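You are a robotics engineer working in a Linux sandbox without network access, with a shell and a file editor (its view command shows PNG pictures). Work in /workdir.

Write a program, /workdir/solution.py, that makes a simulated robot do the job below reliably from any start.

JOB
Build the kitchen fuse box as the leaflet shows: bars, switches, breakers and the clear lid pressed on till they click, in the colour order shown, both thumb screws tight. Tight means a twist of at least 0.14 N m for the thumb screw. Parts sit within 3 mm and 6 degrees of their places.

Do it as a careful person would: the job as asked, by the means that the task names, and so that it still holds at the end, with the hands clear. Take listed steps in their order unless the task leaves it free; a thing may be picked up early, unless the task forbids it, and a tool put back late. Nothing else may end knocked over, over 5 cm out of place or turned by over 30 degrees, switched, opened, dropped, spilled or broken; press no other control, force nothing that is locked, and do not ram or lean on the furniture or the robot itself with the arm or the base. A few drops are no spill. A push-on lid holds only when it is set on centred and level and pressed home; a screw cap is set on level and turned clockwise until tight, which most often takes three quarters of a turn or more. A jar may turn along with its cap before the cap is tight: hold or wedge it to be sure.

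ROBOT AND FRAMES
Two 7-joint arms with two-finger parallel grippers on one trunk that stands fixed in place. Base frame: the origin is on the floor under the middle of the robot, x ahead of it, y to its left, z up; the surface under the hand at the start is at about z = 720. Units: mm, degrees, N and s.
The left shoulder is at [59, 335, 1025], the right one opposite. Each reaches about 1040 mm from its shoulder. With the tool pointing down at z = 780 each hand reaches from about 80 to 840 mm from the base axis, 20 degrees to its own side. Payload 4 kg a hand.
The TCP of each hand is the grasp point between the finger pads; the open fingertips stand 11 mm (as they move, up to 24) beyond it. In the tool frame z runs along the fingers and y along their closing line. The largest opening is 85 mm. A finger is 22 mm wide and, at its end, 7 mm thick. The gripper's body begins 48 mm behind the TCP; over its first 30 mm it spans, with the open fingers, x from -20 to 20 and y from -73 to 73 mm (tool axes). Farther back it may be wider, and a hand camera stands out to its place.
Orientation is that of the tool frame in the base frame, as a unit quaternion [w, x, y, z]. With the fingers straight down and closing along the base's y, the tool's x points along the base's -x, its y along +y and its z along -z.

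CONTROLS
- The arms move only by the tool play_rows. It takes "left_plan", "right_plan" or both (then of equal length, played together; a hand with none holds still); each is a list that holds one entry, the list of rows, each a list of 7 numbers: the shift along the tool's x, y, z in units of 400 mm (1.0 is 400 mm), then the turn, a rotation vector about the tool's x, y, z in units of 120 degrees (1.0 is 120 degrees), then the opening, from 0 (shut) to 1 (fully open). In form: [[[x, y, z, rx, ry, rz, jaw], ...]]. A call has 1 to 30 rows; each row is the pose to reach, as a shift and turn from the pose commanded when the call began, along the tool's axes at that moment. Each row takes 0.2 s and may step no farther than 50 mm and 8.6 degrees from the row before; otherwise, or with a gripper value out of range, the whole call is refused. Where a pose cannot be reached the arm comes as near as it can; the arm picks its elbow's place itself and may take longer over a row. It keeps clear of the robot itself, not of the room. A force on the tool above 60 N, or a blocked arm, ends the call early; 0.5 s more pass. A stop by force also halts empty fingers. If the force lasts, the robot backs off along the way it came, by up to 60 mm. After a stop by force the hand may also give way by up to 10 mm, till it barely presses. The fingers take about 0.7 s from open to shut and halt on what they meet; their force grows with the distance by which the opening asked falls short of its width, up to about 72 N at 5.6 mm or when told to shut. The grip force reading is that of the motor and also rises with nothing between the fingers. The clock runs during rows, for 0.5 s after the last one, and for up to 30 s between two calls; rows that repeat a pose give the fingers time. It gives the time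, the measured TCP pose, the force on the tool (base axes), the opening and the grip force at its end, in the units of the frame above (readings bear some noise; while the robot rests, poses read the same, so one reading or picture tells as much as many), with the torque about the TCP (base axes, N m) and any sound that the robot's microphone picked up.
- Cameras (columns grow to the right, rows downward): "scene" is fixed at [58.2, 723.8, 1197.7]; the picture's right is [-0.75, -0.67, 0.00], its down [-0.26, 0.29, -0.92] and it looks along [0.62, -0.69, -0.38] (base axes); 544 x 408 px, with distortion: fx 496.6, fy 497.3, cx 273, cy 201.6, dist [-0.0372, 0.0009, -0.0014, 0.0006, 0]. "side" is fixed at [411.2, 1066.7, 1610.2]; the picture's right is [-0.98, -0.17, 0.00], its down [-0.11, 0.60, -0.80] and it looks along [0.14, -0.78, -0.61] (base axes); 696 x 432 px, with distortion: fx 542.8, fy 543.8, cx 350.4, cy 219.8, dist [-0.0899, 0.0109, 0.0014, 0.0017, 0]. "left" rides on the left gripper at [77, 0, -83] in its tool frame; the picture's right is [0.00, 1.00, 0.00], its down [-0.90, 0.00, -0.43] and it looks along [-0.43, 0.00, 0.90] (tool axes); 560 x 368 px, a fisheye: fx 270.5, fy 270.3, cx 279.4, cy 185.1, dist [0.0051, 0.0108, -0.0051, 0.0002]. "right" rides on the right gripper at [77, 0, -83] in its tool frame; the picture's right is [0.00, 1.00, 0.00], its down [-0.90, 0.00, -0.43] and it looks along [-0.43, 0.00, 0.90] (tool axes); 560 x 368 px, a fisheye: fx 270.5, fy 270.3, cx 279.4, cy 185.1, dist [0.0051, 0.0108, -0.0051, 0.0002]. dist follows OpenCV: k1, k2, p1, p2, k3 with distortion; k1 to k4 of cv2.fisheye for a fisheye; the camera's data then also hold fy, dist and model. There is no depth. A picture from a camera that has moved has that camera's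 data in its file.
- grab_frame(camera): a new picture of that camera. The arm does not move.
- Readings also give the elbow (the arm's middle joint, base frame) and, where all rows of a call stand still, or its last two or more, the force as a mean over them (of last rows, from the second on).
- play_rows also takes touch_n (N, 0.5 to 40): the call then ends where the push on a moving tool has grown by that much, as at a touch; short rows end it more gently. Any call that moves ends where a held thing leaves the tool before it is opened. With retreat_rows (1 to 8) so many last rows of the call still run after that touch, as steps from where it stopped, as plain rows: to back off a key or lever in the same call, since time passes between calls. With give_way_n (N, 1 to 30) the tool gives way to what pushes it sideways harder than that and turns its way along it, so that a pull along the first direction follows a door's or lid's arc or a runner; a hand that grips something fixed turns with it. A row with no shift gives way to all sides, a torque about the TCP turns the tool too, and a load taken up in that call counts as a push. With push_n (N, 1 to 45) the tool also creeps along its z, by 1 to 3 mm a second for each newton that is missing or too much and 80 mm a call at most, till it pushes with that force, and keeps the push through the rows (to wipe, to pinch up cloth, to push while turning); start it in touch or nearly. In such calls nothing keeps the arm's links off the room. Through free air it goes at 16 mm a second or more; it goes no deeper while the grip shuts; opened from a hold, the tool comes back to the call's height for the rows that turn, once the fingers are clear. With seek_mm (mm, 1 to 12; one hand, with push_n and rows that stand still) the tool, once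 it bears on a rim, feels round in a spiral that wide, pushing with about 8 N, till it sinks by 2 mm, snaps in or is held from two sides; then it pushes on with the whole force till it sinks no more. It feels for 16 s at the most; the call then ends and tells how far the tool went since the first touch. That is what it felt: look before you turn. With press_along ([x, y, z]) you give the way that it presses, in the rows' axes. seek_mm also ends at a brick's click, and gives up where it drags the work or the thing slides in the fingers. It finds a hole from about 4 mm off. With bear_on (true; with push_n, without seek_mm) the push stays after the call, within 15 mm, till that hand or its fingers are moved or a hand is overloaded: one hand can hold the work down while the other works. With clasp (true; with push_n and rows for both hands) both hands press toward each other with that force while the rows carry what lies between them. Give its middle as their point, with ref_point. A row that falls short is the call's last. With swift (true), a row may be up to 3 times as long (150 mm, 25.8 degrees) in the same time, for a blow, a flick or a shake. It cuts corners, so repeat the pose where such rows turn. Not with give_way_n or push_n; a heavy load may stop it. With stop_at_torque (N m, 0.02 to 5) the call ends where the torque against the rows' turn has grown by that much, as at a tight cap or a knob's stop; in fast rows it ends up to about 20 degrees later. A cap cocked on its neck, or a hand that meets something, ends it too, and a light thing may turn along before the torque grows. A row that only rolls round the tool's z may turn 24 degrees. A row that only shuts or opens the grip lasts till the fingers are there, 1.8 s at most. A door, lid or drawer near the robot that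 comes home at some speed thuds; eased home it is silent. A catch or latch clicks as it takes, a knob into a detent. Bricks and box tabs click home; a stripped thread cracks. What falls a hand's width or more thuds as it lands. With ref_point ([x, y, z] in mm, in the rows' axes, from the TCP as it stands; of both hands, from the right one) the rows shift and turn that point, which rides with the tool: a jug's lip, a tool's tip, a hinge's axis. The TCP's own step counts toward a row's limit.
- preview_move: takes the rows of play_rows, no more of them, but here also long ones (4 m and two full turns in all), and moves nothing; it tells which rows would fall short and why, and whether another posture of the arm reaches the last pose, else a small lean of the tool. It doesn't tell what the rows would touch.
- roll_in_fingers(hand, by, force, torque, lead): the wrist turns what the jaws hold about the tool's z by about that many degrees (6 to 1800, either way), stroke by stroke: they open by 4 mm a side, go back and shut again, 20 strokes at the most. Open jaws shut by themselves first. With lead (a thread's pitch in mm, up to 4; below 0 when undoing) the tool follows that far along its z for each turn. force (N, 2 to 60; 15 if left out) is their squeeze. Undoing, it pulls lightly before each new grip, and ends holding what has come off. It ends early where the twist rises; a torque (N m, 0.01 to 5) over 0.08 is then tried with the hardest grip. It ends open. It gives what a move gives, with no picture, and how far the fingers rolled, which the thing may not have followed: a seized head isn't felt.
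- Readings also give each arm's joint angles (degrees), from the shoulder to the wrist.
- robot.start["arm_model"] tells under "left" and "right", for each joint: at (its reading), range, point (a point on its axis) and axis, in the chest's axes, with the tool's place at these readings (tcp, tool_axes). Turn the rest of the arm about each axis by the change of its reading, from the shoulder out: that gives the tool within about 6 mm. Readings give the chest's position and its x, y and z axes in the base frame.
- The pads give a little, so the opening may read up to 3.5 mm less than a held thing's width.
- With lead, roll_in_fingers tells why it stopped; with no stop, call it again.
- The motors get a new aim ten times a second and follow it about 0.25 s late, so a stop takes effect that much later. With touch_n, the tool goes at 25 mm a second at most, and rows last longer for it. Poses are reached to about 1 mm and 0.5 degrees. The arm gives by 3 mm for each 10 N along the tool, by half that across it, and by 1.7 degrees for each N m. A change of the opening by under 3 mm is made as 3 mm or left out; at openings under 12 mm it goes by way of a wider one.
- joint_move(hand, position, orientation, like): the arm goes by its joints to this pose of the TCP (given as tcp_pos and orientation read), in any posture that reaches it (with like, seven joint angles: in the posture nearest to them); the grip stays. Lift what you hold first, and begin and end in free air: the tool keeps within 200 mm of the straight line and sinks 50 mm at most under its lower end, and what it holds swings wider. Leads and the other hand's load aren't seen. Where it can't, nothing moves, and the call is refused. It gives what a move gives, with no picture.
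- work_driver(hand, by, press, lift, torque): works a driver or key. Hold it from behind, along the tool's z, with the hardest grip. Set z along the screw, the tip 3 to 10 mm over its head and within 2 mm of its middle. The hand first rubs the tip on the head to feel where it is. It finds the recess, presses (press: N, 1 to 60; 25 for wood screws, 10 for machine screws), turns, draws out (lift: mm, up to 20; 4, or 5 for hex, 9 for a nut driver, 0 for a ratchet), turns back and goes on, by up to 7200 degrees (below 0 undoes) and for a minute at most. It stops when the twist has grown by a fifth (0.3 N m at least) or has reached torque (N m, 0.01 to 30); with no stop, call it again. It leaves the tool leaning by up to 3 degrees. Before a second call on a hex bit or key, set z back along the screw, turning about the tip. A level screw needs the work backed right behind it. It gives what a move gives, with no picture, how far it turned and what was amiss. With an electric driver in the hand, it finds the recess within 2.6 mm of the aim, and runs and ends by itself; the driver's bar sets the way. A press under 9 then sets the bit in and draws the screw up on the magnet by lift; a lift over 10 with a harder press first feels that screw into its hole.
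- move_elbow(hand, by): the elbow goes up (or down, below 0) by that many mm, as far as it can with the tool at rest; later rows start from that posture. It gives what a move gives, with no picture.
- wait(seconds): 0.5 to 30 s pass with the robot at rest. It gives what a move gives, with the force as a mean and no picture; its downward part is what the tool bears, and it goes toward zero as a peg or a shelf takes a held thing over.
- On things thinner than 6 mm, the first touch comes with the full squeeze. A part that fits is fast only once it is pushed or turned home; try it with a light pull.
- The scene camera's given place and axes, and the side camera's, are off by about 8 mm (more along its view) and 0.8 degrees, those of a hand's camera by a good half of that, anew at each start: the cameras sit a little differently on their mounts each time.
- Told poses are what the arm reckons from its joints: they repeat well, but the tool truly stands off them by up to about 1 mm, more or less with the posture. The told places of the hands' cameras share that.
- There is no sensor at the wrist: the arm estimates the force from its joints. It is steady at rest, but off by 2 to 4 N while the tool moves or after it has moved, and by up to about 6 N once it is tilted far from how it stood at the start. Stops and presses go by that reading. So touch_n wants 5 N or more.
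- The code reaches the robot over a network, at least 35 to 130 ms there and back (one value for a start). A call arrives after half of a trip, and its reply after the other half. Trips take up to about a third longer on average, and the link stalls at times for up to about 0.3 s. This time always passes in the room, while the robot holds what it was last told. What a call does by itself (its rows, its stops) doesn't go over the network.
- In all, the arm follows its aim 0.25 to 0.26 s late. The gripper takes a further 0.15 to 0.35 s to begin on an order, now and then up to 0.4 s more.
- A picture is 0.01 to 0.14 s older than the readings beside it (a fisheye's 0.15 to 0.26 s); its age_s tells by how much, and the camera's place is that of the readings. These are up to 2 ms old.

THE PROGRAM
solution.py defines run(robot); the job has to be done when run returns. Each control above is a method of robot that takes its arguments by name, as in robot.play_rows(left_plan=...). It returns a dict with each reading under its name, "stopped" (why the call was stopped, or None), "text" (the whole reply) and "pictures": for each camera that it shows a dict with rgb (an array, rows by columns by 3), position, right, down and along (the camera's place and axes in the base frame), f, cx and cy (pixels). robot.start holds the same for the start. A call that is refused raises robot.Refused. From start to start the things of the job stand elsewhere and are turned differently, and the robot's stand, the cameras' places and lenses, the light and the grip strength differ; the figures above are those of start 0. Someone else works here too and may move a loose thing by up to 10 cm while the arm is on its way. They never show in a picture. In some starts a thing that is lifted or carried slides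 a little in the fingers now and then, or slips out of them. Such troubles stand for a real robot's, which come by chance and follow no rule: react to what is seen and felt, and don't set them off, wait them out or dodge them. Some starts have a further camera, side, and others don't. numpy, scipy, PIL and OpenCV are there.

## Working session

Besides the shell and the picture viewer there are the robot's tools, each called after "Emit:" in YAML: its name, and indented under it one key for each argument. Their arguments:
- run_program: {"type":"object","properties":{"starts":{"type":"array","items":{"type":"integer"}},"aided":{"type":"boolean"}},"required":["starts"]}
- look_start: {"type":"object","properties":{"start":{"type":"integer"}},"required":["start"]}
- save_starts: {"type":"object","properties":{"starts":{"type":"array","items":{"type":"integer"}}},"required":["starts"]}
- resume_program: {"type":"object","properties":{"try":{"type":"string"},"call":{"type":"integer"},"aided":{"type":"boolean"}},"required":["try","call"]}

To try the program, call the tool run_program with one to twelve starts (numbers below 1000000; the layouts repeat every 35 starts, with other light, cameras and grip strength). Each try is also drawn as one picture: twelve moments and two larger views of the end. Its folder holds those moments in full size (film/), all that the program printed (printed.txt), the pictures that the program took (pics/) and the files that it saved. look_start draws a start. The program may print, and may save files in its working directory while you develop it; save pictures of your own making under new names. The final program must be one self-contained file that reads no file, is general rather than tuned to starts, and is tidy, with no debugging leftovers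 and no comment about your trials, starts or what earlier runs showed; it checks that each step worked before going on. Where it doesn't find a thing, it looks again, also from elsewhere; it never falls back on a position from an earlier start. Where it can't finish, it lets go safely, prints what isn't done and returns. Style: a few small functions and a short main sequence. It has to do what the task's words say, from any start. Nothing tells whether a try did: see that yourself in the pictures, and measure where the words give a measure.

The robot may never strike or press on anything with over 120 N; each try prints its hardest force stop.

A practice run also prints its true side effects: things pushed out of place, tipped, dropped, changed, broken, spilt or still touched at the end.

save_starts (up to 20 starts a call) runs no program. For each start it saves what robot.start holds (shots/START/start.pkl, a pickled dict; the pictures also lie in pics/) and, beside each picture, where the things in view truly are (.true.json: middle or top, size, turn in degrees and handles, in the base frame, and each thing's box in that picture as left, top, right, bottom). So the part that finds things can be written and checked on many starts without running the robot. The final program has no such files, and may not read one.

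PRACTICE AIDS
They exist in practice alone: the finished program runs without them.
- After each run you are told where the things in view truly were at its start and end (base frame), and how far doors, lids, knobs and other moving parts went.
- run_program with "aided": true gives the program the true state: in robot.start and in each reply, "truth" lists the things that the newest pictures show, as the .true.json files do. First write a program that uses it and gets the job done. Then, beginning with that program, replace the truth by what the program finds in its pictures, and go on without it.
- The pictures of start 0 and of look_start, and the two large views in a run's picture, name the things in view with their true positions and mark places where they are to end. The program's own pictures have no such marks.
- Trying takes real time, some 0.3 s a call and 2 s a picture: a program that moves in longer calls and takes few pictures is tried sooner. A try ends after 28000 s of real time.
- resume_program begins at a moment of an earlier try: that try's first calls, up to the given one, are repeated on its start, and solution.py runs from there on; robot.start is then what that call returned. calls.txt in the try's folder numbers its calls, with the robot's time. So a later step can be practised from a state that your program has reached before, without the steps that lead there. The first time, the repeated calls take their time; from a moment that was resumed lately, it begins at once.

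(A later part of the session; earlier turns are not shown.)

```bash
cd /workdir && cat src/a_geom.py src/b_parts.py src/e_arm.py
```

```text
"""Builds the kitchen fuse box from its kit, finding every part with the two hand cameras."""
import collections
import functools
import itertools

import cv2
import numpy as np
from scipy.linalg import block_diag
from scipy.spatial.transform import Rotation

# ---------------------------------------------------------------- poses (4 x 4, mm and degrees)

X, Y, Z = np.eye(3)
SAME, BOTH = np.eye(4), (1, -1)
CORNERS = np.array(list(itertools.product(BOTH, repeat=3)))


def turn(axis, degrees):
    """Pose that turns about an axis through the origin."""
    return twist(np.r_[0, 0, 0, np.asarray(axis, float) * degrees])


def shift(*xyz):
    pose = np.eye(4)
    pose[:3, 3] = np.ravel(xyz)
    return pose


def twist(steps):
    """Poses from shifts and rotation vectors, six numbers each."""
    steps = np.asarray(steps, float)
    poses = np.broadcast_to(np.eye(4), steps.shape[:-1] + (4, 4)).copy()
    poses[..., :3, :3] = Rotation.from_rotvec(steps[..., 3:], degrees=True).as_matrix()
    poses[..., :3, 3] = steps[..., :3]
    return poses


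def untwist(pose):
    return np.concatenate([pose[..., :3, 3], Rotation.from_matrix(pose[..., :3, :3]).as_rotvec(degrees=True)], -1)


def nudge(pose, steps):
    """The pose shifted along, and turned on the spot about, the base axes."""
    moves = twist(steps)
    out = moves @ pose
    out[..., :3, 3] = pose[..., :3, 3] + moves[..., :3, 3]
    return out


def apart(pose, other):
    """The step that nudges the other pose on to this one."""
    step = untwist(pose @ inv(other))
    step[..., :3] = pose[..., :3, 3] - other[..., :3, 3]
    return step


def carry(pose, points):
    return points @ np.swapaxes(pose[..., :3, :3], -1, -2) + pose[..., None, :3, 3]


def unit(vectors):
    return vectors / (norm(vectors)[..., None] + 1e-9)


def norm(vectors):
    return np.sqrt((vectors * vectors).sum(-1))


inv = np.linalg.inv


# ---------------------------------------------------------------- shapes

class Block:
    """A coloured cuboid, or the upright cylinder within it."""

    def __init__(self, colour, x, y, z, round_=False):
        spans = np.array([(-s / 2, s / 2) if np.isscalar(s) else sorted(s) for s in (x, y, z)], float)
        self.colour, self.round = colour, round_
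        self.mid, self.half = spans.mean(1), (spans[:, 1] - spans[:, 0]) / 2

    def shifted(self, offset):
        return Block(self.colour, *np.c_[self.mid + offset - self.half, self.mid + offset + self.half], self.round)

    def holds(self, points):
        reach = np.abs(points - self.mid) / self.half
        return (reach.max(-1) < 1) & ((norm(reach[..., :2]) < 1) | (not self.round))

    def ring(self, count):
        angles = np.arange(count) * 2 * np.pi / count
        return np.c_[np.cos(angles), np.sin(angles), 0 * angles]

    def edges(self, step):
        """Points on the edges, each with the normals of the two faces that meet there."""
        if self.round:
            radius, ring = self.half[0], self.ring(24)
            for out, up in itertools.product(self.ring(max(8, int(6.3 * radius / step))), (Z, -Z)):
                yield self.mid + out * radius + up * self.half, up, out
            for a, b in zip(ring, np.roll(ring, 1, 0)):
                for along in spread(self.half[2], step):
                    yield self.mid + unit(a + b) * radius + along * Z, a, b
            return
        for axis, a, b in ((X, Y, Z), (Y, Z, X), (Z, X, Y)):
            for s, t, along in itertools.product((1, -1), (1, -1), spread(self.half @ axis, step)):
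                yield self.mid + (s * a + t * b) * self.half + along * axis, s * a, t * b

    def faces(self, step):
        """Points on the faces, with their normals."""
        for axis, a, b in ((X, Y, Z), (Y, Z, X), (Z, X, Y))[2 * self.round:]:
            for s, u, v in itertools.product((1, -1), spread(self.half @ a, step), spread(self.half @ b, step)):
                if not self.round or np.hypot(u, v) < self.half[0]:
                    yield self.mid + s * axis * self.half + u * a + v * b, s * axis
        if self.round:
            for out, up in itertools.product(self.ring(max(6, int(6.3 * self.half[0] / step))), spread(self.half[2], step)):
                yield self.mid + out * self.half[0] + up * Z, out


def spread(half, step):
    """Evenly spread places along a stretch; none on one that is very short."""
    count = max(1, round(2 * half / step)) if half > 0.6 else 0
    return ((np.arange(count) + 0.5) / max(count, 1) * 2 - 1) * half


def disc(colour, x, y, radius, z):
    return Block(colour, (x - radius, x + radius), (y - radius, y + radius), z, True)


class Shape:
    """A union of blocks, with points along the edges and over the faces that show."""

    def __init__(self, blocks, step=4.0):
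        self.blocks, self.step = blocks, step
        self.mids, self.halves = np.array([b.mid for b in blocks]), np.array([b.half for b in blocks])
        self.cores = self.halves * [(0.8, 0.8, 1) if b.round else (1, 1, 1) for b in blocks]
        self.low, self.high = (self.mids - self.halves).min(0), (self.mids + self.halves).max(0)
        self.centre = (self.low + self.high) / 2
        self.corners = (self.mids[:, None] + self.halves[:, None] * CORNERS).reshape(-1, 3)
        if not step:
            return
        edges, faces = [], []
        for index, block in enumerate(blocks):
            at, a, b = np.array(list(block.edges(step))).transpose(1, 0, 2)
            over_a, over_b, beyond = (self.colour_at(at + 0.05 * d, block) for d in (a - b, b - a, a + b))
            thin = (block.half[2] < 0.6) & (a[:, 2] + b[:, 2] < 0)
            shows = (over_a != block.colour) & (over_b != block.colour) & ((over_a == '') | (over_b == '')) & ~thin
            edges.append(np.c_[at, a, b, np.full(len(at), index)][shows])
            at, out = np.array(list(block.faces(step * 1.3))).transpose(1, 0, 2)
            faces.append(np.c_[at, out, np.full(len(at), index)][self.colour_at(at + 0.05 * out, block) == ''])
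        edges, faces = np.vstack(edges), np.vstack(faces)
        self.edge, self.edge_a, self.edge_b, self.edge_block = edges[:, :3], edges[:, 3:6], edges[:, 6:9], edges[:, 9].astype(int)
        self.edge_along = unit(np.cross(self.edge_a, self.edge_b))
        self.edge_group = 3 * self.edge_block + np.abs(self.edge_along).argmax(1)
        self.face, self.face_out, self.face_block = faces[:, :3], faces[:, 3:6], faces[:, 6].astype(int)
        colours = np.array([b.colour for b in blocks])
        self.edge_colour, self.face_colour = colours[self.edge_block], colours[self.face_block]
        self.pieces = {c: Shape([b for b in blocks if b.colour == c], 0) for c in dict.fromkeys(colours)}

    def colour_at(self, points, skip):
        colours = np.full(len(points), '', object)
        for block in self.blocks:
            if block is not skip:
                colours[block.holds(points)] = block.colour
        return colours

    def hides(self, pose, eye, points):
        """Which of the points the shape hides from the eye."""
        origin = (eye - pose[:3, 3]) @ pose[:3, :3]
        slopes = 1 / ((points - eye) @ pose[:3, :3] + 1e-9)
        hidden = crosses(slopes, self.centre[None] - origin, (self.high - self.low)[None] / 2)
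        if hidden.any():
            thick = self.cores.min(1) > 0.3
            hidden[hidden] = crosses(slopes[hidden], self.mids[thick] - origin, self.cores[thick] - 0.15)
        return hidden


def crosses(slopes, mids, halves):
    """Which sight lines from the origin pass through any of the cuboids."""
    enter, leave = 0.0, 0.998
    for slope, mid, half in zip(slopes.T[..., None], mids.T, halves.T):
        enter, leave = np.maximum(enter, mid * slope - half * np.abs(slope)), np.minimum(leave, mid * slope + half * np.abs(slope))
    return (enter < leave).any(-1)


# ---------------------------------------------------------------- the kit
# Every shape has its origin under its middle and lies as it does in the finished box:
# x towards the back wall, y along the rail, z up.

PITCH, SLOT_PITCH, POST = 18.6, 55, np.array([64, 105])
MAT_THICKNESS = 12


def frame(colour, x, y, inner, wall, z):
    """Four walls round an opening."""
    long, wide = inner[0] / 2, inner[1] / 2
    return ([Block(colour, (x + s * long, x + s * (long + wall)), (y - wide - wall, y + wide + wall), z) for s in BOTH]
            + [Block(colour, (x - long, x + long), (y + s * wide, y + s * (wide + wall)), z) for s in BOTH])


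def base_shape():
    cuts = np.sort(np.r_[-125, 125, [k * SLOT_PITCH + s * 13.3 for k in (-1, 0, 1) for s in BOTH]])
    blocks = [Block('white', 170, 250, (0, 3)), Block('white', (-85, -82), 250, (3, 40)), Block('white', (82, 85), 250, (3, 14)),
              *(Block('white', (82, 85), span, (14, 40)) for span in cuts.reshape(4, 2)), Block('steel', 35, 11 * PITCH, (3, 10.5)),
              *frame('blue', 56, 42, (15, 57), 2.8, (3, 9.8)), *frame('green', 56, -42, (15, 57), 2.8, (3, 9.8))]
    for s in BOTH:
        end = 1.5 * PITCH + s * 80.6
        blocks += [Block('white', 164, (s * 122, s * 125), (3, 40)), Block('grey', 39.6, (s * 102.3, s * 108.2), (3, 29.8)),
                   disc('white', *s * POST, 6.6, (3, 41)), disc('brass', *s * POST, 6.6, (41, 55.8)),
                   Block('orange', (-62.3, -43.7), (end, end + s * 2.7), (3, 12))]
        for t in BOTH:
            blocks += [Block('white', (t * 75, t * 81), (s * 115, s * 121), (3, 52)),
                       Block('orange', (t * 6.6 - 53, t * 9.3 - 53), (end - s * 5.6, end), (3, 12))]
    return Shape(blocks, 5)


@functools.cache
def module_shape(colour, ways):
    """A switch or breaker; the grey one is the blank."""
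    body, width = 'grey' if colour == 'grey' else 'white', 18 * ways - 0.2
    blocks = [Block(body, 82, width, (4.6, 49)), Block(body, 45, width, (49, 67)),
              *(Block(body, (s * 18, s * 41), width, (0, 4.6)) for s in BOTH)]
    if colour != 'grey':
        blocks += [Block(colour, (-15.8, -8.4), width - 5.4, (67, 76.5)), Block(colour, (2, 21.2), width - 2.6, (67, 67.1)),
                   *(disc('mark', s * 32, 18 * k - 9 * (ways - 1), 3.4, (49, 49.1)) for s in BOTH for k in range(ways))]
    return Shape(blocks)


def bar_shape(colour):
    return Shape([Block(colour, 14, 56, (0, 20)), Block('metal', 10, 51.6, (20, 27))], 3)


def cover_shape():
    return Shape([*(Block('white', (s * 23.5, s * 85), 250, (16, 18.8)) for s in BOTH),
                  *(Block('white', 47, (s * 102.8, s * 125), (16, 18.8)) for s in BOTH), *frame('white', 0, 0, (164, 244), 3, (0, 16)),
                  Block('grey', (40.5, 52.5), 109, (18.8, 33)), Block('yellow', (-70, -56), (-20, 80), (18.8, 18.9)),
                  *(disc('mark', *s * POST, 2.5, (18.8, 18.9)) for s in BOTH)], 7)


def mat_shape():
    """The mat with its jig and holders, in the frame of the box."""
    blocks = [Block('mat', (-185, 100), 828, (-MAT_THICKNESS, 0))]
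    for s in BOTH:
        blocks += [Block('wood', (s * 86, s * 95), 176, (0, 8)), Block('wood', 118, (s * 126, s * 135), (0, 8)),
                   *frame('wood', -154, s * 30 - 115, (6, 6), 8, (0, 12))]
    return Shape(blocks + [wall for y in (-28, 36, 100) for wall in frame('wood', -167, y, (11, 34), 4.2, (0, 6))], 0)


@functools.cache
def hand_shape(opening):
    """The gripper's pads, links and body in the tool frame."""
    gap, tip = opening / 2, fingertip(opening)
    swing = np.radians(46 * (1 - opening / 85))
    inner = (13.2, -77.5), (gap + 6.7, tip - 44.5)
    outer = (30.6 + 31.5 * np.cos(swing), -86 + 31.5 * np.sin(swing)), (gap + 24.7, tip - 51)
    blocks = [Block('dark', 22, (s * gap, s * (gap + 7)), (tip - 37.5, tip)) for s in BOTH]
    blocks += [Block('dark', 22, (s * (gap + 7), s * (gap + 12)), (tip - 38, tip - 16)) for s in BOTH]
    for s in BOTH:
        blocks.append(Block('dark', 28, (s * (gap + 2), s * (gap + 31)), (tip - 56, tip - 38)))
        for link, width in ((inner, 39), (outer, 28)):
            blocks += [Block('dark', width, (s * (y - 7), s * (y + 7)), (z - 7, z + 7)) for y, z in np.linspace(*link, 6)]
    return Shape(blocks + [Block('dark', 62, 86, (-95, -66))], 0)


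def fingertip(opening):
    """How far the fingertips stand beyond the TCP."""
    return np.sqrt(57.5 ** 2 - (opening / 2 - 5.7) ** 2) - 33


MAT = mat_shape()
LEAFLET = Shape([Block('white', (0, 2), 424, (0, 300))], 14)
SURROUNDINGS = Shape([Block('', 900, (s * 700, s * 999), 500) for s in BOTH], 0)
BASE = base_shape()
COVER = cover_shape()
LID = Shape([Block('clear', 53, 212, (0, 28))], 6)
SCREW = Shape([disc('dark', 0, 0, 9.9, (17, 30)), disc('steel', 0, 0, 5, (14.5, 17)), disc('steel', 0, 0, 2.5, (0, 14.5))], 2.5)
GROMMET = Shape([*(Block('dark', (s * 2, s * 5), 31.8, (0, 28.8)) for s in BOTH), Block('dark', 4, 25.6, (3, 28.8))], 3)
BUSBAR = Shape([Block('orange', 12, 160, (0, 21.6)),
                *(Block('orange', (6, 26), (y - 2.5, y + 2.5), (0, 1.4)) for y in (np.arange(8) - 3.5) * PITCH)], 5)


# ---------------------------------------------------------------- one arm

FULL_OPENING = 85
DOWN = turn(X, 180)


class Trouble(Exception):
    """A step did not go as planned."""


def attempt(step, *arguments):
    """Takes a step and tells whether it went well; whatever went wrong is left to the next step to put right."""
    try:
        step(*arguments)
    except Exception as trouble:
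        print(f'Trouble: {trouble}')
        return False
    return True


class Arm:
    """An arm with its gripper and its camera.

    load is the part in its fingers, held that part's pose in the tool frame and grip its width;
    snapped tells whether that part has been heard to snap in, and not to pop out since.
    """

    def __init__(self, robot, side):
        self.robot, self.side, self.kinematics = robot, side, Kinematics(robot.start, side)
        self.parking = shift(self.kinematics.shoulder * (1, 1.35, 1) + 360 * X) @ turn(Y, -10) @ DOWN
        self.bias, self.mount, self.load, self.held, self.grip, self.snapped = np.zeros(3), Mount(), None, SAME, 0, False
        self.note(robot.start)
        self.jaw = min(self.width, FULL_OPENING)
        self.view(robot.start)

    def note(self, reply):
        """Takes in the readings of a reply."""
        position, quaternion, self.joints, self.width, self.force, self.squeeze = (
            np.array(reply[f'{self.side}_{name}']) for name in ('tcp_pos', 'orientation', 'joint angles', 'grip_width', 'force', 'grasp_force'))
        self.pose = shift(position - self.bias)
        self.pose[:3, :3] = Rotation.from_quat(np.roll(quaternion, -1)).as_matrix()
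        self.text, self.stopped = reply['text'], reply.get('stopped') or ''
        self.snapped = (self.snapped or 'snap' in self.text or 'click' in self.text) and 'pop' not in self.text
        if self.load and self.width < self.grip / 2:
            self.unload().lose('has slipped out of the fingers')

    def unload(self):
        """Takes the load to be no longer held, and to be where the fingers left it."""
        part, self.load = self.load, None
        part.place(self.pose @ self.held)
        return part

    def move(self, *goals, jaw=None, step=40, still=0, **options):
        """Goes straight from goal to goal, then rests for so many rows; tells whether it got there unhindered."""
        self.jaw = self.jaw if jaw is None else min(jaw, FULL_OPENING)
        path = [self.pose]
        for goal in goals:
            way = apart(goal, path[-1])
            count = int(max(norm(way[:3]) / step, norm(way[3:]) / (24 if options.get('swift') else 8))) + 1
            path += list(nudge(path[-1], way * np.arange(1, count + 1)[:, None] / count))
        path = np.array(path[1:] + path[-1:] * still)
        while len(path):
            rows = untwist(inv(self.pose) @ path[:30]) / np.repeat([400, 120], 3)
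            rows = np.c_[rows, np.full(len(rows), self.jaw / FULL_OPENING)]
            self.note(self.robot.play_rows(**{f'{self.side}_plan': [rows.tolist()]}, **options))
            if 'left the tool' in self.stopped:
                path = path[norm(apart(path[:30], self.pose)).argmin():]
            elif self.stopped or 'out of reach' in self.text:
                return False
            else:
                path = path[30:]
        return True

    def posture(self, goal, *later):
        """Joint angles for a pose, with the elbow where it also suits the later poses."""
        joints, awkward = self.kinematics.postures(np.array([goal, *later]))
        wraps = np.abs(np.diff(joints, axis=0)).max((0, 2), initial=0) > 180
        return joints[0, (awkward.max(0) + 50 * wraps + np.abs(joints[0] - self.joints).max(1) / 100).argmin()]

    def swing(self, goal, posture):
        """Goes by the joints through free air; where the robot finds no way, the elbow is raised first."""
        quaternion = np.roll(Rotation.from_matrix(goal[:3, :3]).as_quat(), 1)
        order = dict(hand=self.side, position=(goal[:3, 3] + self.bias).tolist(), orientation=quaternion.tolist(), like=posture.tolist())
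        try:
            self.note(self.robot.joint_move(**order))
        except self.robot.Refused:
            self.note(self.robot.move_elbow(hand=self.side, by=150))
            self.note(self.robot.joint_move(**order))

    def column(self, tool, *heights, along_pads=False):
        """Poses from one height over a tool pose to another, drawn in where they would be out of reach."""
        way = unit(Z - along_pads * tool[2, 1] * tool[:3, 1])
        count = int(abs(heights[1] - heights[0]) / 39) + 2
        return self.kinematics.within_reach(np.array([shift(way * height) @ tool for height in np.linspace(*heights, count)]))

    def view(self, reply):
        """The reply's picture; its camera place shows by how much the position readings are off."""
        view = View(reply['pictures'][self.side], self.mount, float(self.width))
        self.bias = self.bias + self.pose[:3, 3] - view.tool[:3, 3]
        self.pose[:3, 3] = view.tool[:3, 3]
        return view

    def look(self):
        return self.view(self.robot.grab_frame(camera=self.side))
```

```bash
cd /workdir && cat src/h_plan.py src/i_kit.py
```

```text
# ---------------------------------------------------------------- choosing grasps

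PLAY = 7
HOP_COST = 3.5
MARGINS, TIGHT = ((2, 4), (5, 12)), ((1, 4), (4, 12))
WRIST = [disc('', 0, 0, 43, (-150, -95)), disc('', 0, 0, 48, (-250, -150)), Block('', (45, 104), 46, (-125, -68))]
Grip = collections.namedtuple('Grip', 'tools costs width leeway')
Hop = collections.namedtuple('Hop', 'arm start grasp grip target cost')


def skin(blocks, step, sides=1):
    """Points over the faces of blocks, or with two sides only along their edges."""
    points = []
    for block in blocks:
        grid = np.array(list(itertools.product(*(np.linspace(-1, 1, int(2 * half / step) + 2) for half in block.half))))
        grid = grid[(np.abs(grid) == 1).sum(1) >= sides]
        if block.round:
            grid[:, :2] /= norm(grid[:, :2]).clip(1)[:, None]
        points.append(block.mid + grid * block.half)
    return np.vstack(points).astype(np.float32)


@functools.cache
def hand_points(width):
    """Points on the fingers, wherever they are while they shut on this width, and points on the rest of the hand."""
    opening, tip = min(width + PLAY, FULL_OPENING), fingertip(width)
    pads, blocks = [Block('', 22, (s * width / 2, s * (opening / 2 + 7)), (tip - 37.5, tip)) for s in BOTH], hand_shape(opening).blocks
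    rest, kept = np.r_[skin(blocks[4:], 15), skin(WRIST, 25)], []
    rest = rest[np.argsort(-norm(rest * (2, 1, 1) + 150 * Z))]
    while len(rest):
        kept.append(rest[0])
        rest = rest[norm(rest - rest[0]) > np.clip(-rest[0, 2] / 3, 9, 30)]
    return np.r_[skin(pads, 5.6, 2), skin(blocks[2:4], 8, 2)], np.array(kept)


def clear_of(shape, tools, width, axis=0 * X):
    """Indices of the tool poses at which the hand touches the shape at most on its faces across the axis."""
    keep = np.arange(len(tools))
    for points, (margin, _) in zip(hand_points(width), MARGINS):
        points = carry(tools[keep], points)
        for mid, half in zip(shape.mids, shape.halves + np.where(axis, -0.5, margin)):
            clear = ~(np.abs(points - mid.astype(np.float32)) < half).all(-1).any(-1)
            keep, points = keep[clear], points[clear]
    return keep


def grip_across(axis, shape, block, sides=BOTH):
    """The tool poses, in a part's frame, at which the pads take one of its blocks; one side will do for a part with twins."""
    width, a, b, tips = 2 * block.half @ axis, np.roll(axis, 1), np.roll(axis, 2), []
    for side, angle in itertools.product(sides, range(0, 360, 15)):
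        tip = shift(block.mid) @ turn(axis, angle)
        tip[:3, :3] = tip[:3, :3] @ np.array([side * a, side * axis, -b]).T
        steps = (spread(block.half @ way + 6, np.clip(block.half @ way / 3.5, 1.8, 12)) for way in (a, b))
        tips += [shift(u * a + v * b) @ tip for u, v in itertools.product(*steps)]
    face = np.array([block.mid + (u * a + v * b) * block.half for u, v in itertools.product(spread(1, 1 / 6), repeat=2)])
    local = carry(inv(tips), face)
    touched = (np.abs(local[..., 0]) < 10) & (np.abs(local[..., 2] + 18.75) < 18)
    share = (touched.mean(1) * max(1, 4 * (block.half @ a) * (block.half @ b) / 450)).clip(0, 1)
    lever = norm(touched @ face / touched.sum(1, keepdims=True).clip(1) - shape.centre)
    tools, costs = np.float32(tips @ shift(0, 0, -fingertip(width)))[share > 0.16], (4 * (1 - share) ** 2 + lever / 40)[share > 0.16]
    keep = clear_of(shape, tools, width, axis)
    return Grip(tools[keep], costs[keep], width, 2.5)


def pinched(shape, tips, least):
    """For fingertip poses at which the pads would meet a shape nearly face to face: tool poses, costs and widths.

    A pinch is the better the less it slants and the farther from the pads' ends it bears.
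    """
    local = carry(np.float32(inv(tips)), np.float32(shape.edge))
    x, y, z = np.moveaxis(local, -1, 0)
    between, on_pad, contacts = (np.abs(x) < 12) & (z < 1), (np.abs(x) < 9.5) & (z < -1.5), []
    for side in BOTH:
        met = on_pad & (side * y > np.where(between, side * y, -99).max(1, keepdims=True) - 1)
        contacts.append(np.where(met.any(1)[:, None], (met[:, None] @ local)[:, 0] / met.sum(1, keepdims=True).clip(1), -side * 99))
    across, middle = contacts[0] - contacts[1], (contacts[0] + contacts[1]) / 2
    slants, widths = norm(across[:, ::2]) / across[:, 1].clip(1), np.ceil(across[:, 1] / 3 + 0.3).astype(int) * 3
    depths = np.min([np.minimum(-contact[:, 2], 12 - np.abs(contact[:, 0])) for contact in contacts], 0)
    good = (across[:, 1] > least) & (widths <= FULL_OPENING - PLAY) & (slants < 0.5)
    tools = tips[good] @ twist(np.c_[middle[good] * Y - fingertip(widths[good, None]) * Z, 0 * middle[good]])
    return tools, 4 * slants[good] + 14 / depths[good], widths[good]


class Room:
    """The space that the things on the bench leave to the hands."""

    def __init__(self, arms, things, margins=MARGINS):
        self.arms, self.margins = arms, margins
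        self.maps = {margin: height_map(things, margin) for margin in (0, *np.ravel(margins))}

    def costs(self, tools, width, rise=30):
        """For each arm, what speaks against each pose, come to from so far above: lean, stretch, posture and crowding."""
        flat = tools.reshape(-1, 4, 4).astype(np.float32)
        lines = np.array([arm.kinematics.line(flat) for arm in self.arms])
        spans, lean = np.maximum(norm(lines) + 4, norm(lines + rise * Z)), np.degrees(np.arccos(-flat[:, 2, 2].clip(-1, 1)))
        reached = (lean < 63) & (spans < LONGEST_SPAN) & (spans > 330)
        costs, keep = (lean / 45) ** 2 + ((spans - 695).clip(0) / 35) ** 2, np.flatnonzero(reached.any(0))
        for points, (least, ample) in zip(hand_points(width), self.margins):
            points = carry(flat[keep], points)
            clear = (points[..., 2] - height_at(self.maps[least], points)).min(1) > 0.7 * least
            keep, points = keep[clear], points[clear]
            costs[:, keep] += (1 - (points[..., 2] - height_at(self.maps[ample], points)).min(1) / ample).clip(0, 1)
        total = np.full(costs.shape, np.inf, np.float32)
        for index, arm in enumerate(self.arms):
            own = keep[reached[index, keep]]
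            total[index, own] = costs[index, own] + arm.kinematics.postures(flat[own])[1].min(1) / 2
        return np.where(total < 40, total, np.inf).reshape(len(self.arms), *tools.shape[:-2])

    def holds(self, part, grips, pose, rise=30):
        """The costs of holding a part at a pose, by arm, twin and grasp."""
        return np.concatenate([self.costs(pose @ part.twins[:, None] @ grip.tools, grip.width, rise) for grip in grips], -1)

    def reaches(self, part):
        return np.isfinite(self.holds(part, part.grips, part.pose)).any()

    def pinches(self, part):
        """Grasps that meet a small part askew from the robot's side: good enough to lift it out of a tight spot."""
        chance, least, found = np.random.default_rng(), 0.6 * part.grips[0].width, []
        for _ in range(50):
            tips = twist(chance.uniform((-16, 0, -3, 0, 0, 0), (16, 0, 8, 0, 0, 0), (8000, 6)))
            turns = twist(np.zeros((len(tips), 6)))
            turns[:, :3, :3] = Rotation.from_euler('ZXY', chance.uniform((-55, -14, -40), (55, 14, -5), (len(tips), 3)), degrees=True).as_matrix()
            tips = inv(part.pose) @ shift(part.middle) @ turns @ DOWN @ tips
            found.append(pinched(part.shape, tips, least))
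        tools, costs, widths = map(np.concatenate, zip(*found))
        for width in np.unique(widths):
            own = np.flatnonzero(widths == width)
            totals = self.costs(part.pose @ tools[own], width, 10).min(0) + costs[own]
            best = own[totals.argsort()[:min(np.isfinite(totals).sum(), 20)]]
            yield Grip(tools[best], costs[best], width, max(width - least, PLAY - 1))

    def rests(self, part, ups, on_table=False):
        """Poses in which a part can be put down on free stretches of the mat, or lying on the table in front of it."""
        heights, size, spots = self.maps[0], norm(part.shape.high - part.shape.low) / 2, []
        floor, ground = (TABLE, np.roll(heights, -58, 0) > MAT_TOP - 2) if on_table else (MAT_TOP, heights > MAT_TOP - 2)
        clear, airy, footing = (cv2.distanceTransform(np.uint8(mask), cv2.DIST_L2, 5) for mask in (heights < floor + 2, heights < MAT_TOP + 15, ground))
        space = np.minimum(clear, footing * max(1, size / 75))
        cells = np.argwhere(space[::4, ::4] > 20) * 4
        merit = np.minimum(airy[tuple(cells.T)], 90) + 2 * np.minimum(space[tuple(cells.T)], max(45, size)) - 0.2 * np.abs(cells[:, 0] - 200)
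        while len(cells) and len(spots) < 6:
            spots.append(cells[merit.argmax()])
            far = norm(cells - spots[-1]) > 90
            cells, merit = cells[far], merit[far]
        poses = [shift(*(spot + AREA_LOW), floor) @ turn(Z, yaw) @ part.resting(up)
                 for spot, yaw, up in itertools.product(spots, range(0, 360, 30), ups) if not (on_table and up[2] > 0.9)]
        core = part.shape.centre + (part.shape.edge - part.shape.centre) / max(1, size / 50)
        return [pose for pose in poses if min(height_at(clear, carry(pose, part.shape.edge)).min(), height_at(footing, carry(pose, core)).min()) > 4]


def cheapest_hop(room, part, grips, targets, ends, rise=30):
    """The best grasp of a part, and the target to bring it to; ends are the costs at the targets, by arm, twin and grasp."""
    start = room.holds(part, grips, part.pose, rise) + np.concatenate([grip.costs + 2 * part.misses[grip.width] for grip in grips])
    totals = start.min(1) + np.min(ends, (0, 2), initial=np.inf) if targets else np.array([])
    if not np.isfinite(totals).any():
        return None
    arm, grasp = np.unravel_index(totals.argmin(), totals.shape)
    target, twin = divmod(np.argmin([end[arm, :, grasp] for end in ends]), len(part.twins))
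    tool, grip = [(tool, grip) for grip in grips for tool in grip.tools][grasp]
    return Hop(room.arms[arm], part.pose @ part.twins[start[arm, :, grasp].argmin()], tool, grip, targets[target] @ part.twins[twin], totals.min())


def hop_towards(room, part, targets):
    """The first move of the cheapest way to bring a part to one of the targets, with put-downs and new grasps where needed.

    Low targets are preferred, and a last grasp at which the hand's camera looks down on the target.
    """
    quality = np.concatenate([grip.costs for grip in part.grips])
    sights = unit((np.concatenate([grip.tools for grip in part.grips]) @ CAMERA)[:, :3, 3])
    drawbacks = quality * part.snaps + 12 * (1 - sights[:, 2].clip(0) ** 2) ** 4
    ends = [1.5 * room.holds(part, part.grips, target, 50) + drawbacks + (target - targets[0])[2, 3] / 8 for target in targets]
    hop = cheapest_hop(room, part, part.grips, targets, ends)
    if (hop and hop.cost < HOP_COST + 5) or not room.reaches(part):
        return hop
    rests, stops = [], []
    for on_table in (False, True):
        more = room.rests(part, part.steady_ups, on_table)
        rests, stops = rests + more, stops + [room.holds(part, part.grips, rest) for rest in more]
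        later, onward = [], np.min(ends, (0, 2))
        for _ in range(3 if rests else 0):
            later = np.array(stops) + HOP_COST + (np.min(stops, 2) + quality + onward).min((1, 2))[:, None, None, None]
            onward = np.minimum(onward, later.min((0, 2)))
        if hop := cheapest_hop(room, part, part.grips, targets + rests, [*ends, *later]):
            return hop


def hop_aside(room, part, away_from):
    """A move that puts a part down in the open, well away from a spot, by a square grasp or else askew."""
    rests = room.rests(part, part.steady_ups)
    nearness = [4 * np.clip(1.5 - norm(middle_of(part.shape, rest)[:3, 3] - away_from) / 130, 0, 1) for rest in rests]
    grips = part.grips if room.reaches(part) else list(room.pinches(part))
    return cheapest_hop(room, part, grips, rests, [room.holds(part, grips, rest) + near for rest, near in zip(rests, nearness)], 10)


# ---------------------------------------------------------------- the leaflet's steps

RAIL = (('main switch', 'red', 2), ('earth leakage switch', 'yellow', 2), ('purple breaker', 'purple', 1), ('blue breaker', 'blue', 1),
        ('black breaker', 'dark', 1), ('black breaker', 'dark', 1), ('orange breaker', 'orange', 1), ('green breaker', 'green', 1),
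        ('blank module', 'grey', 1))


class Part(Thing):
    """A thing that goes into the box.

    seat is its place in the box, releases are the heights above that at which the fingers may let go,
    and entry is the height within which it is in its guides. It comes down a sidestep clear of its neighbour.
    misses counts, by their width, the grasps that did not hold it.
    """

    def __init__(self, name, shape, grips, seat, entry, snaps=False, releases=(0,), sidestep=0, steady_ups=None, **symmetry):
        super().__init__(name, shape, **symmetry)
        self.grips, self.seat, self.entry, self.snaps, self.releases, self.sidestep = grips, seat, entry, snaps, releases, sidestep
        self.steady_ups, self.misses = steady_ups or self.ups, collections.Counter()
        self.sure = self.handled = self.tumbled = self.doubted = self.fitted = False

    def lose(self, why):
        """Marks it as to be looked for."""
        self.sure = False
        raise Trouble(f'the {self.name} {why}')

    def fit_in(self, box):
        self.fitted = True
        self.place(box @ self.seat)

    def offset(self, pose):
        """By how many mm and degrees it is off a pose."""
        ways = apart(middle_of(self.shape, self.pose @ self.twins), middle_of(self.shape, pose))
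        return norm(ways[:, :3]).min(), norm(ways[:, 3:]).min()


def grommets():
    rubber = Block('', 10, 31.8, (0, 28.8))
    grips = [grip_across(X, GROMMET, rubber, [1]), grip_across(Y, GROMMET, rubber, [1]), grip_across(Z, GROMMET, rubber)]
    return [Part('grommet', GROMMET, grips, shift(83.5, k * SLOT_PITCH, 10.6), 25.5, releases=(0, 4, 8, 12, 16), twins=2, ups=(Z, X), odd_ups=(Y,))
            for k in (1, 0, -1)]


def bars():
    shape, plastic = bar_shape('blue'), Block('', 14, 56, (0, 20))
    grips = [grip_across(X, shape, plastic, [1]), grip_across(Y, shape, plastic, [1]), grip_across(Z, shape, Block('', 10, 51.6, (0, 27)))]
    return [*(Part(f'{colour} bar', bar_shape(colour), grips, shift(56, y, 3), 4.5, True, twins=2, ups=(Z, X), odd_ups=(-Z,))
              for colour, y in (('blue', 42), ('green', -42))),
            Part('busbar', BUSBAR, [grip_across(X, BUSBAR, Block('', 12, 160, (2, 21.6)))], shift(-53, 1.5 * PITCH, 3), 6.5, odd_ups=(-X, -Z))]


@functools.cache
def module_grips(ways):
    shape, width = module_shape('red', ways), 18 * ways - 0.2
    return [grip_across(X, shape, Block('', 45, width, (49, 67))), grip_across(Y, shape, Block('', 45, width, (10, 67))),
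            *(grip_across(axis, shape, Block('', (s * 23, s * 41), width, (0, 49))) for s in BOTH for axis in (Y, Z))]


def modules():
    """The switches, the breakers and the blank, from right to left."""
    start = -5.5 * PITCH
    for name, colour, ways in RAIL:
        symmetry = dict(twins=2, ups=(Z, Y), odd_ups=(X,)) if colour == 'grey' else dict(ups=(Z, Y, -Y), odd_ups=(X, -X))
        yield Part(name, module_shape(colour, ways), module_grips(ways), shift(0, start + ways * PITCH / 2, 5.9), 3.2, True, sidestep=4, **symmetry)
        start += ways * PITCH


def closures():
    """The cover, the screws and the lid; the fingers stay off the lid's foot, where one would jam against the cover's handle."""
    knob = [grip_across(X, SCREW, Block('', 19.8, 6, (17, 30)), [1])]
    handle = grip_across(X, COVER, Block('', (40.5, 52.5), 109, (18.8, 33)))
    rims = [grip_across(X, COVER, Block('', (-85, -23.5), 109, (0, 18.8))),
            *(grip_across(Y, COVER, Block('', 47, (s * 102.8, s * 125), (0, 18.8))) for s in BOTH)]
    lid = grip_across(X, Shape([*LID.blocks, Block('', 90, 212, (0, 7))], 0), Block('', 53, (10, 55), (0, 28)), [1])
    return [Part('cover', COVER, [handle, *(rim._replace(costs=rim.costs + 4, leeway=4) for rim in rims)], shift(0, 0, 40.5), 6),
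            *(Part('thumb screw', SCREW, knob, shift(*s * POST, 44.1), 8.5, releases=(4.7,), steady_ups=(X,), twins=24, ups=(Z, X), odd_ups=(-Z,))
              for s in (-1, 1)),
            Part('clear lid', LID, [lid], shift(0, 0, 60.5), 6, True, twins=2)]


@functools.cache
def assembly(parts):
    """The shape of the base with these parts in their seats."""
    return Shape(BASE.blocks + [block.shifted(part.seat[:3, 3]) for part in parts for block in part.shape.blocks], 5)


def kit():
    """All parts in the order in which they go in."""
    return [*grommets(), *bars(), *modules(), *closures()]
```

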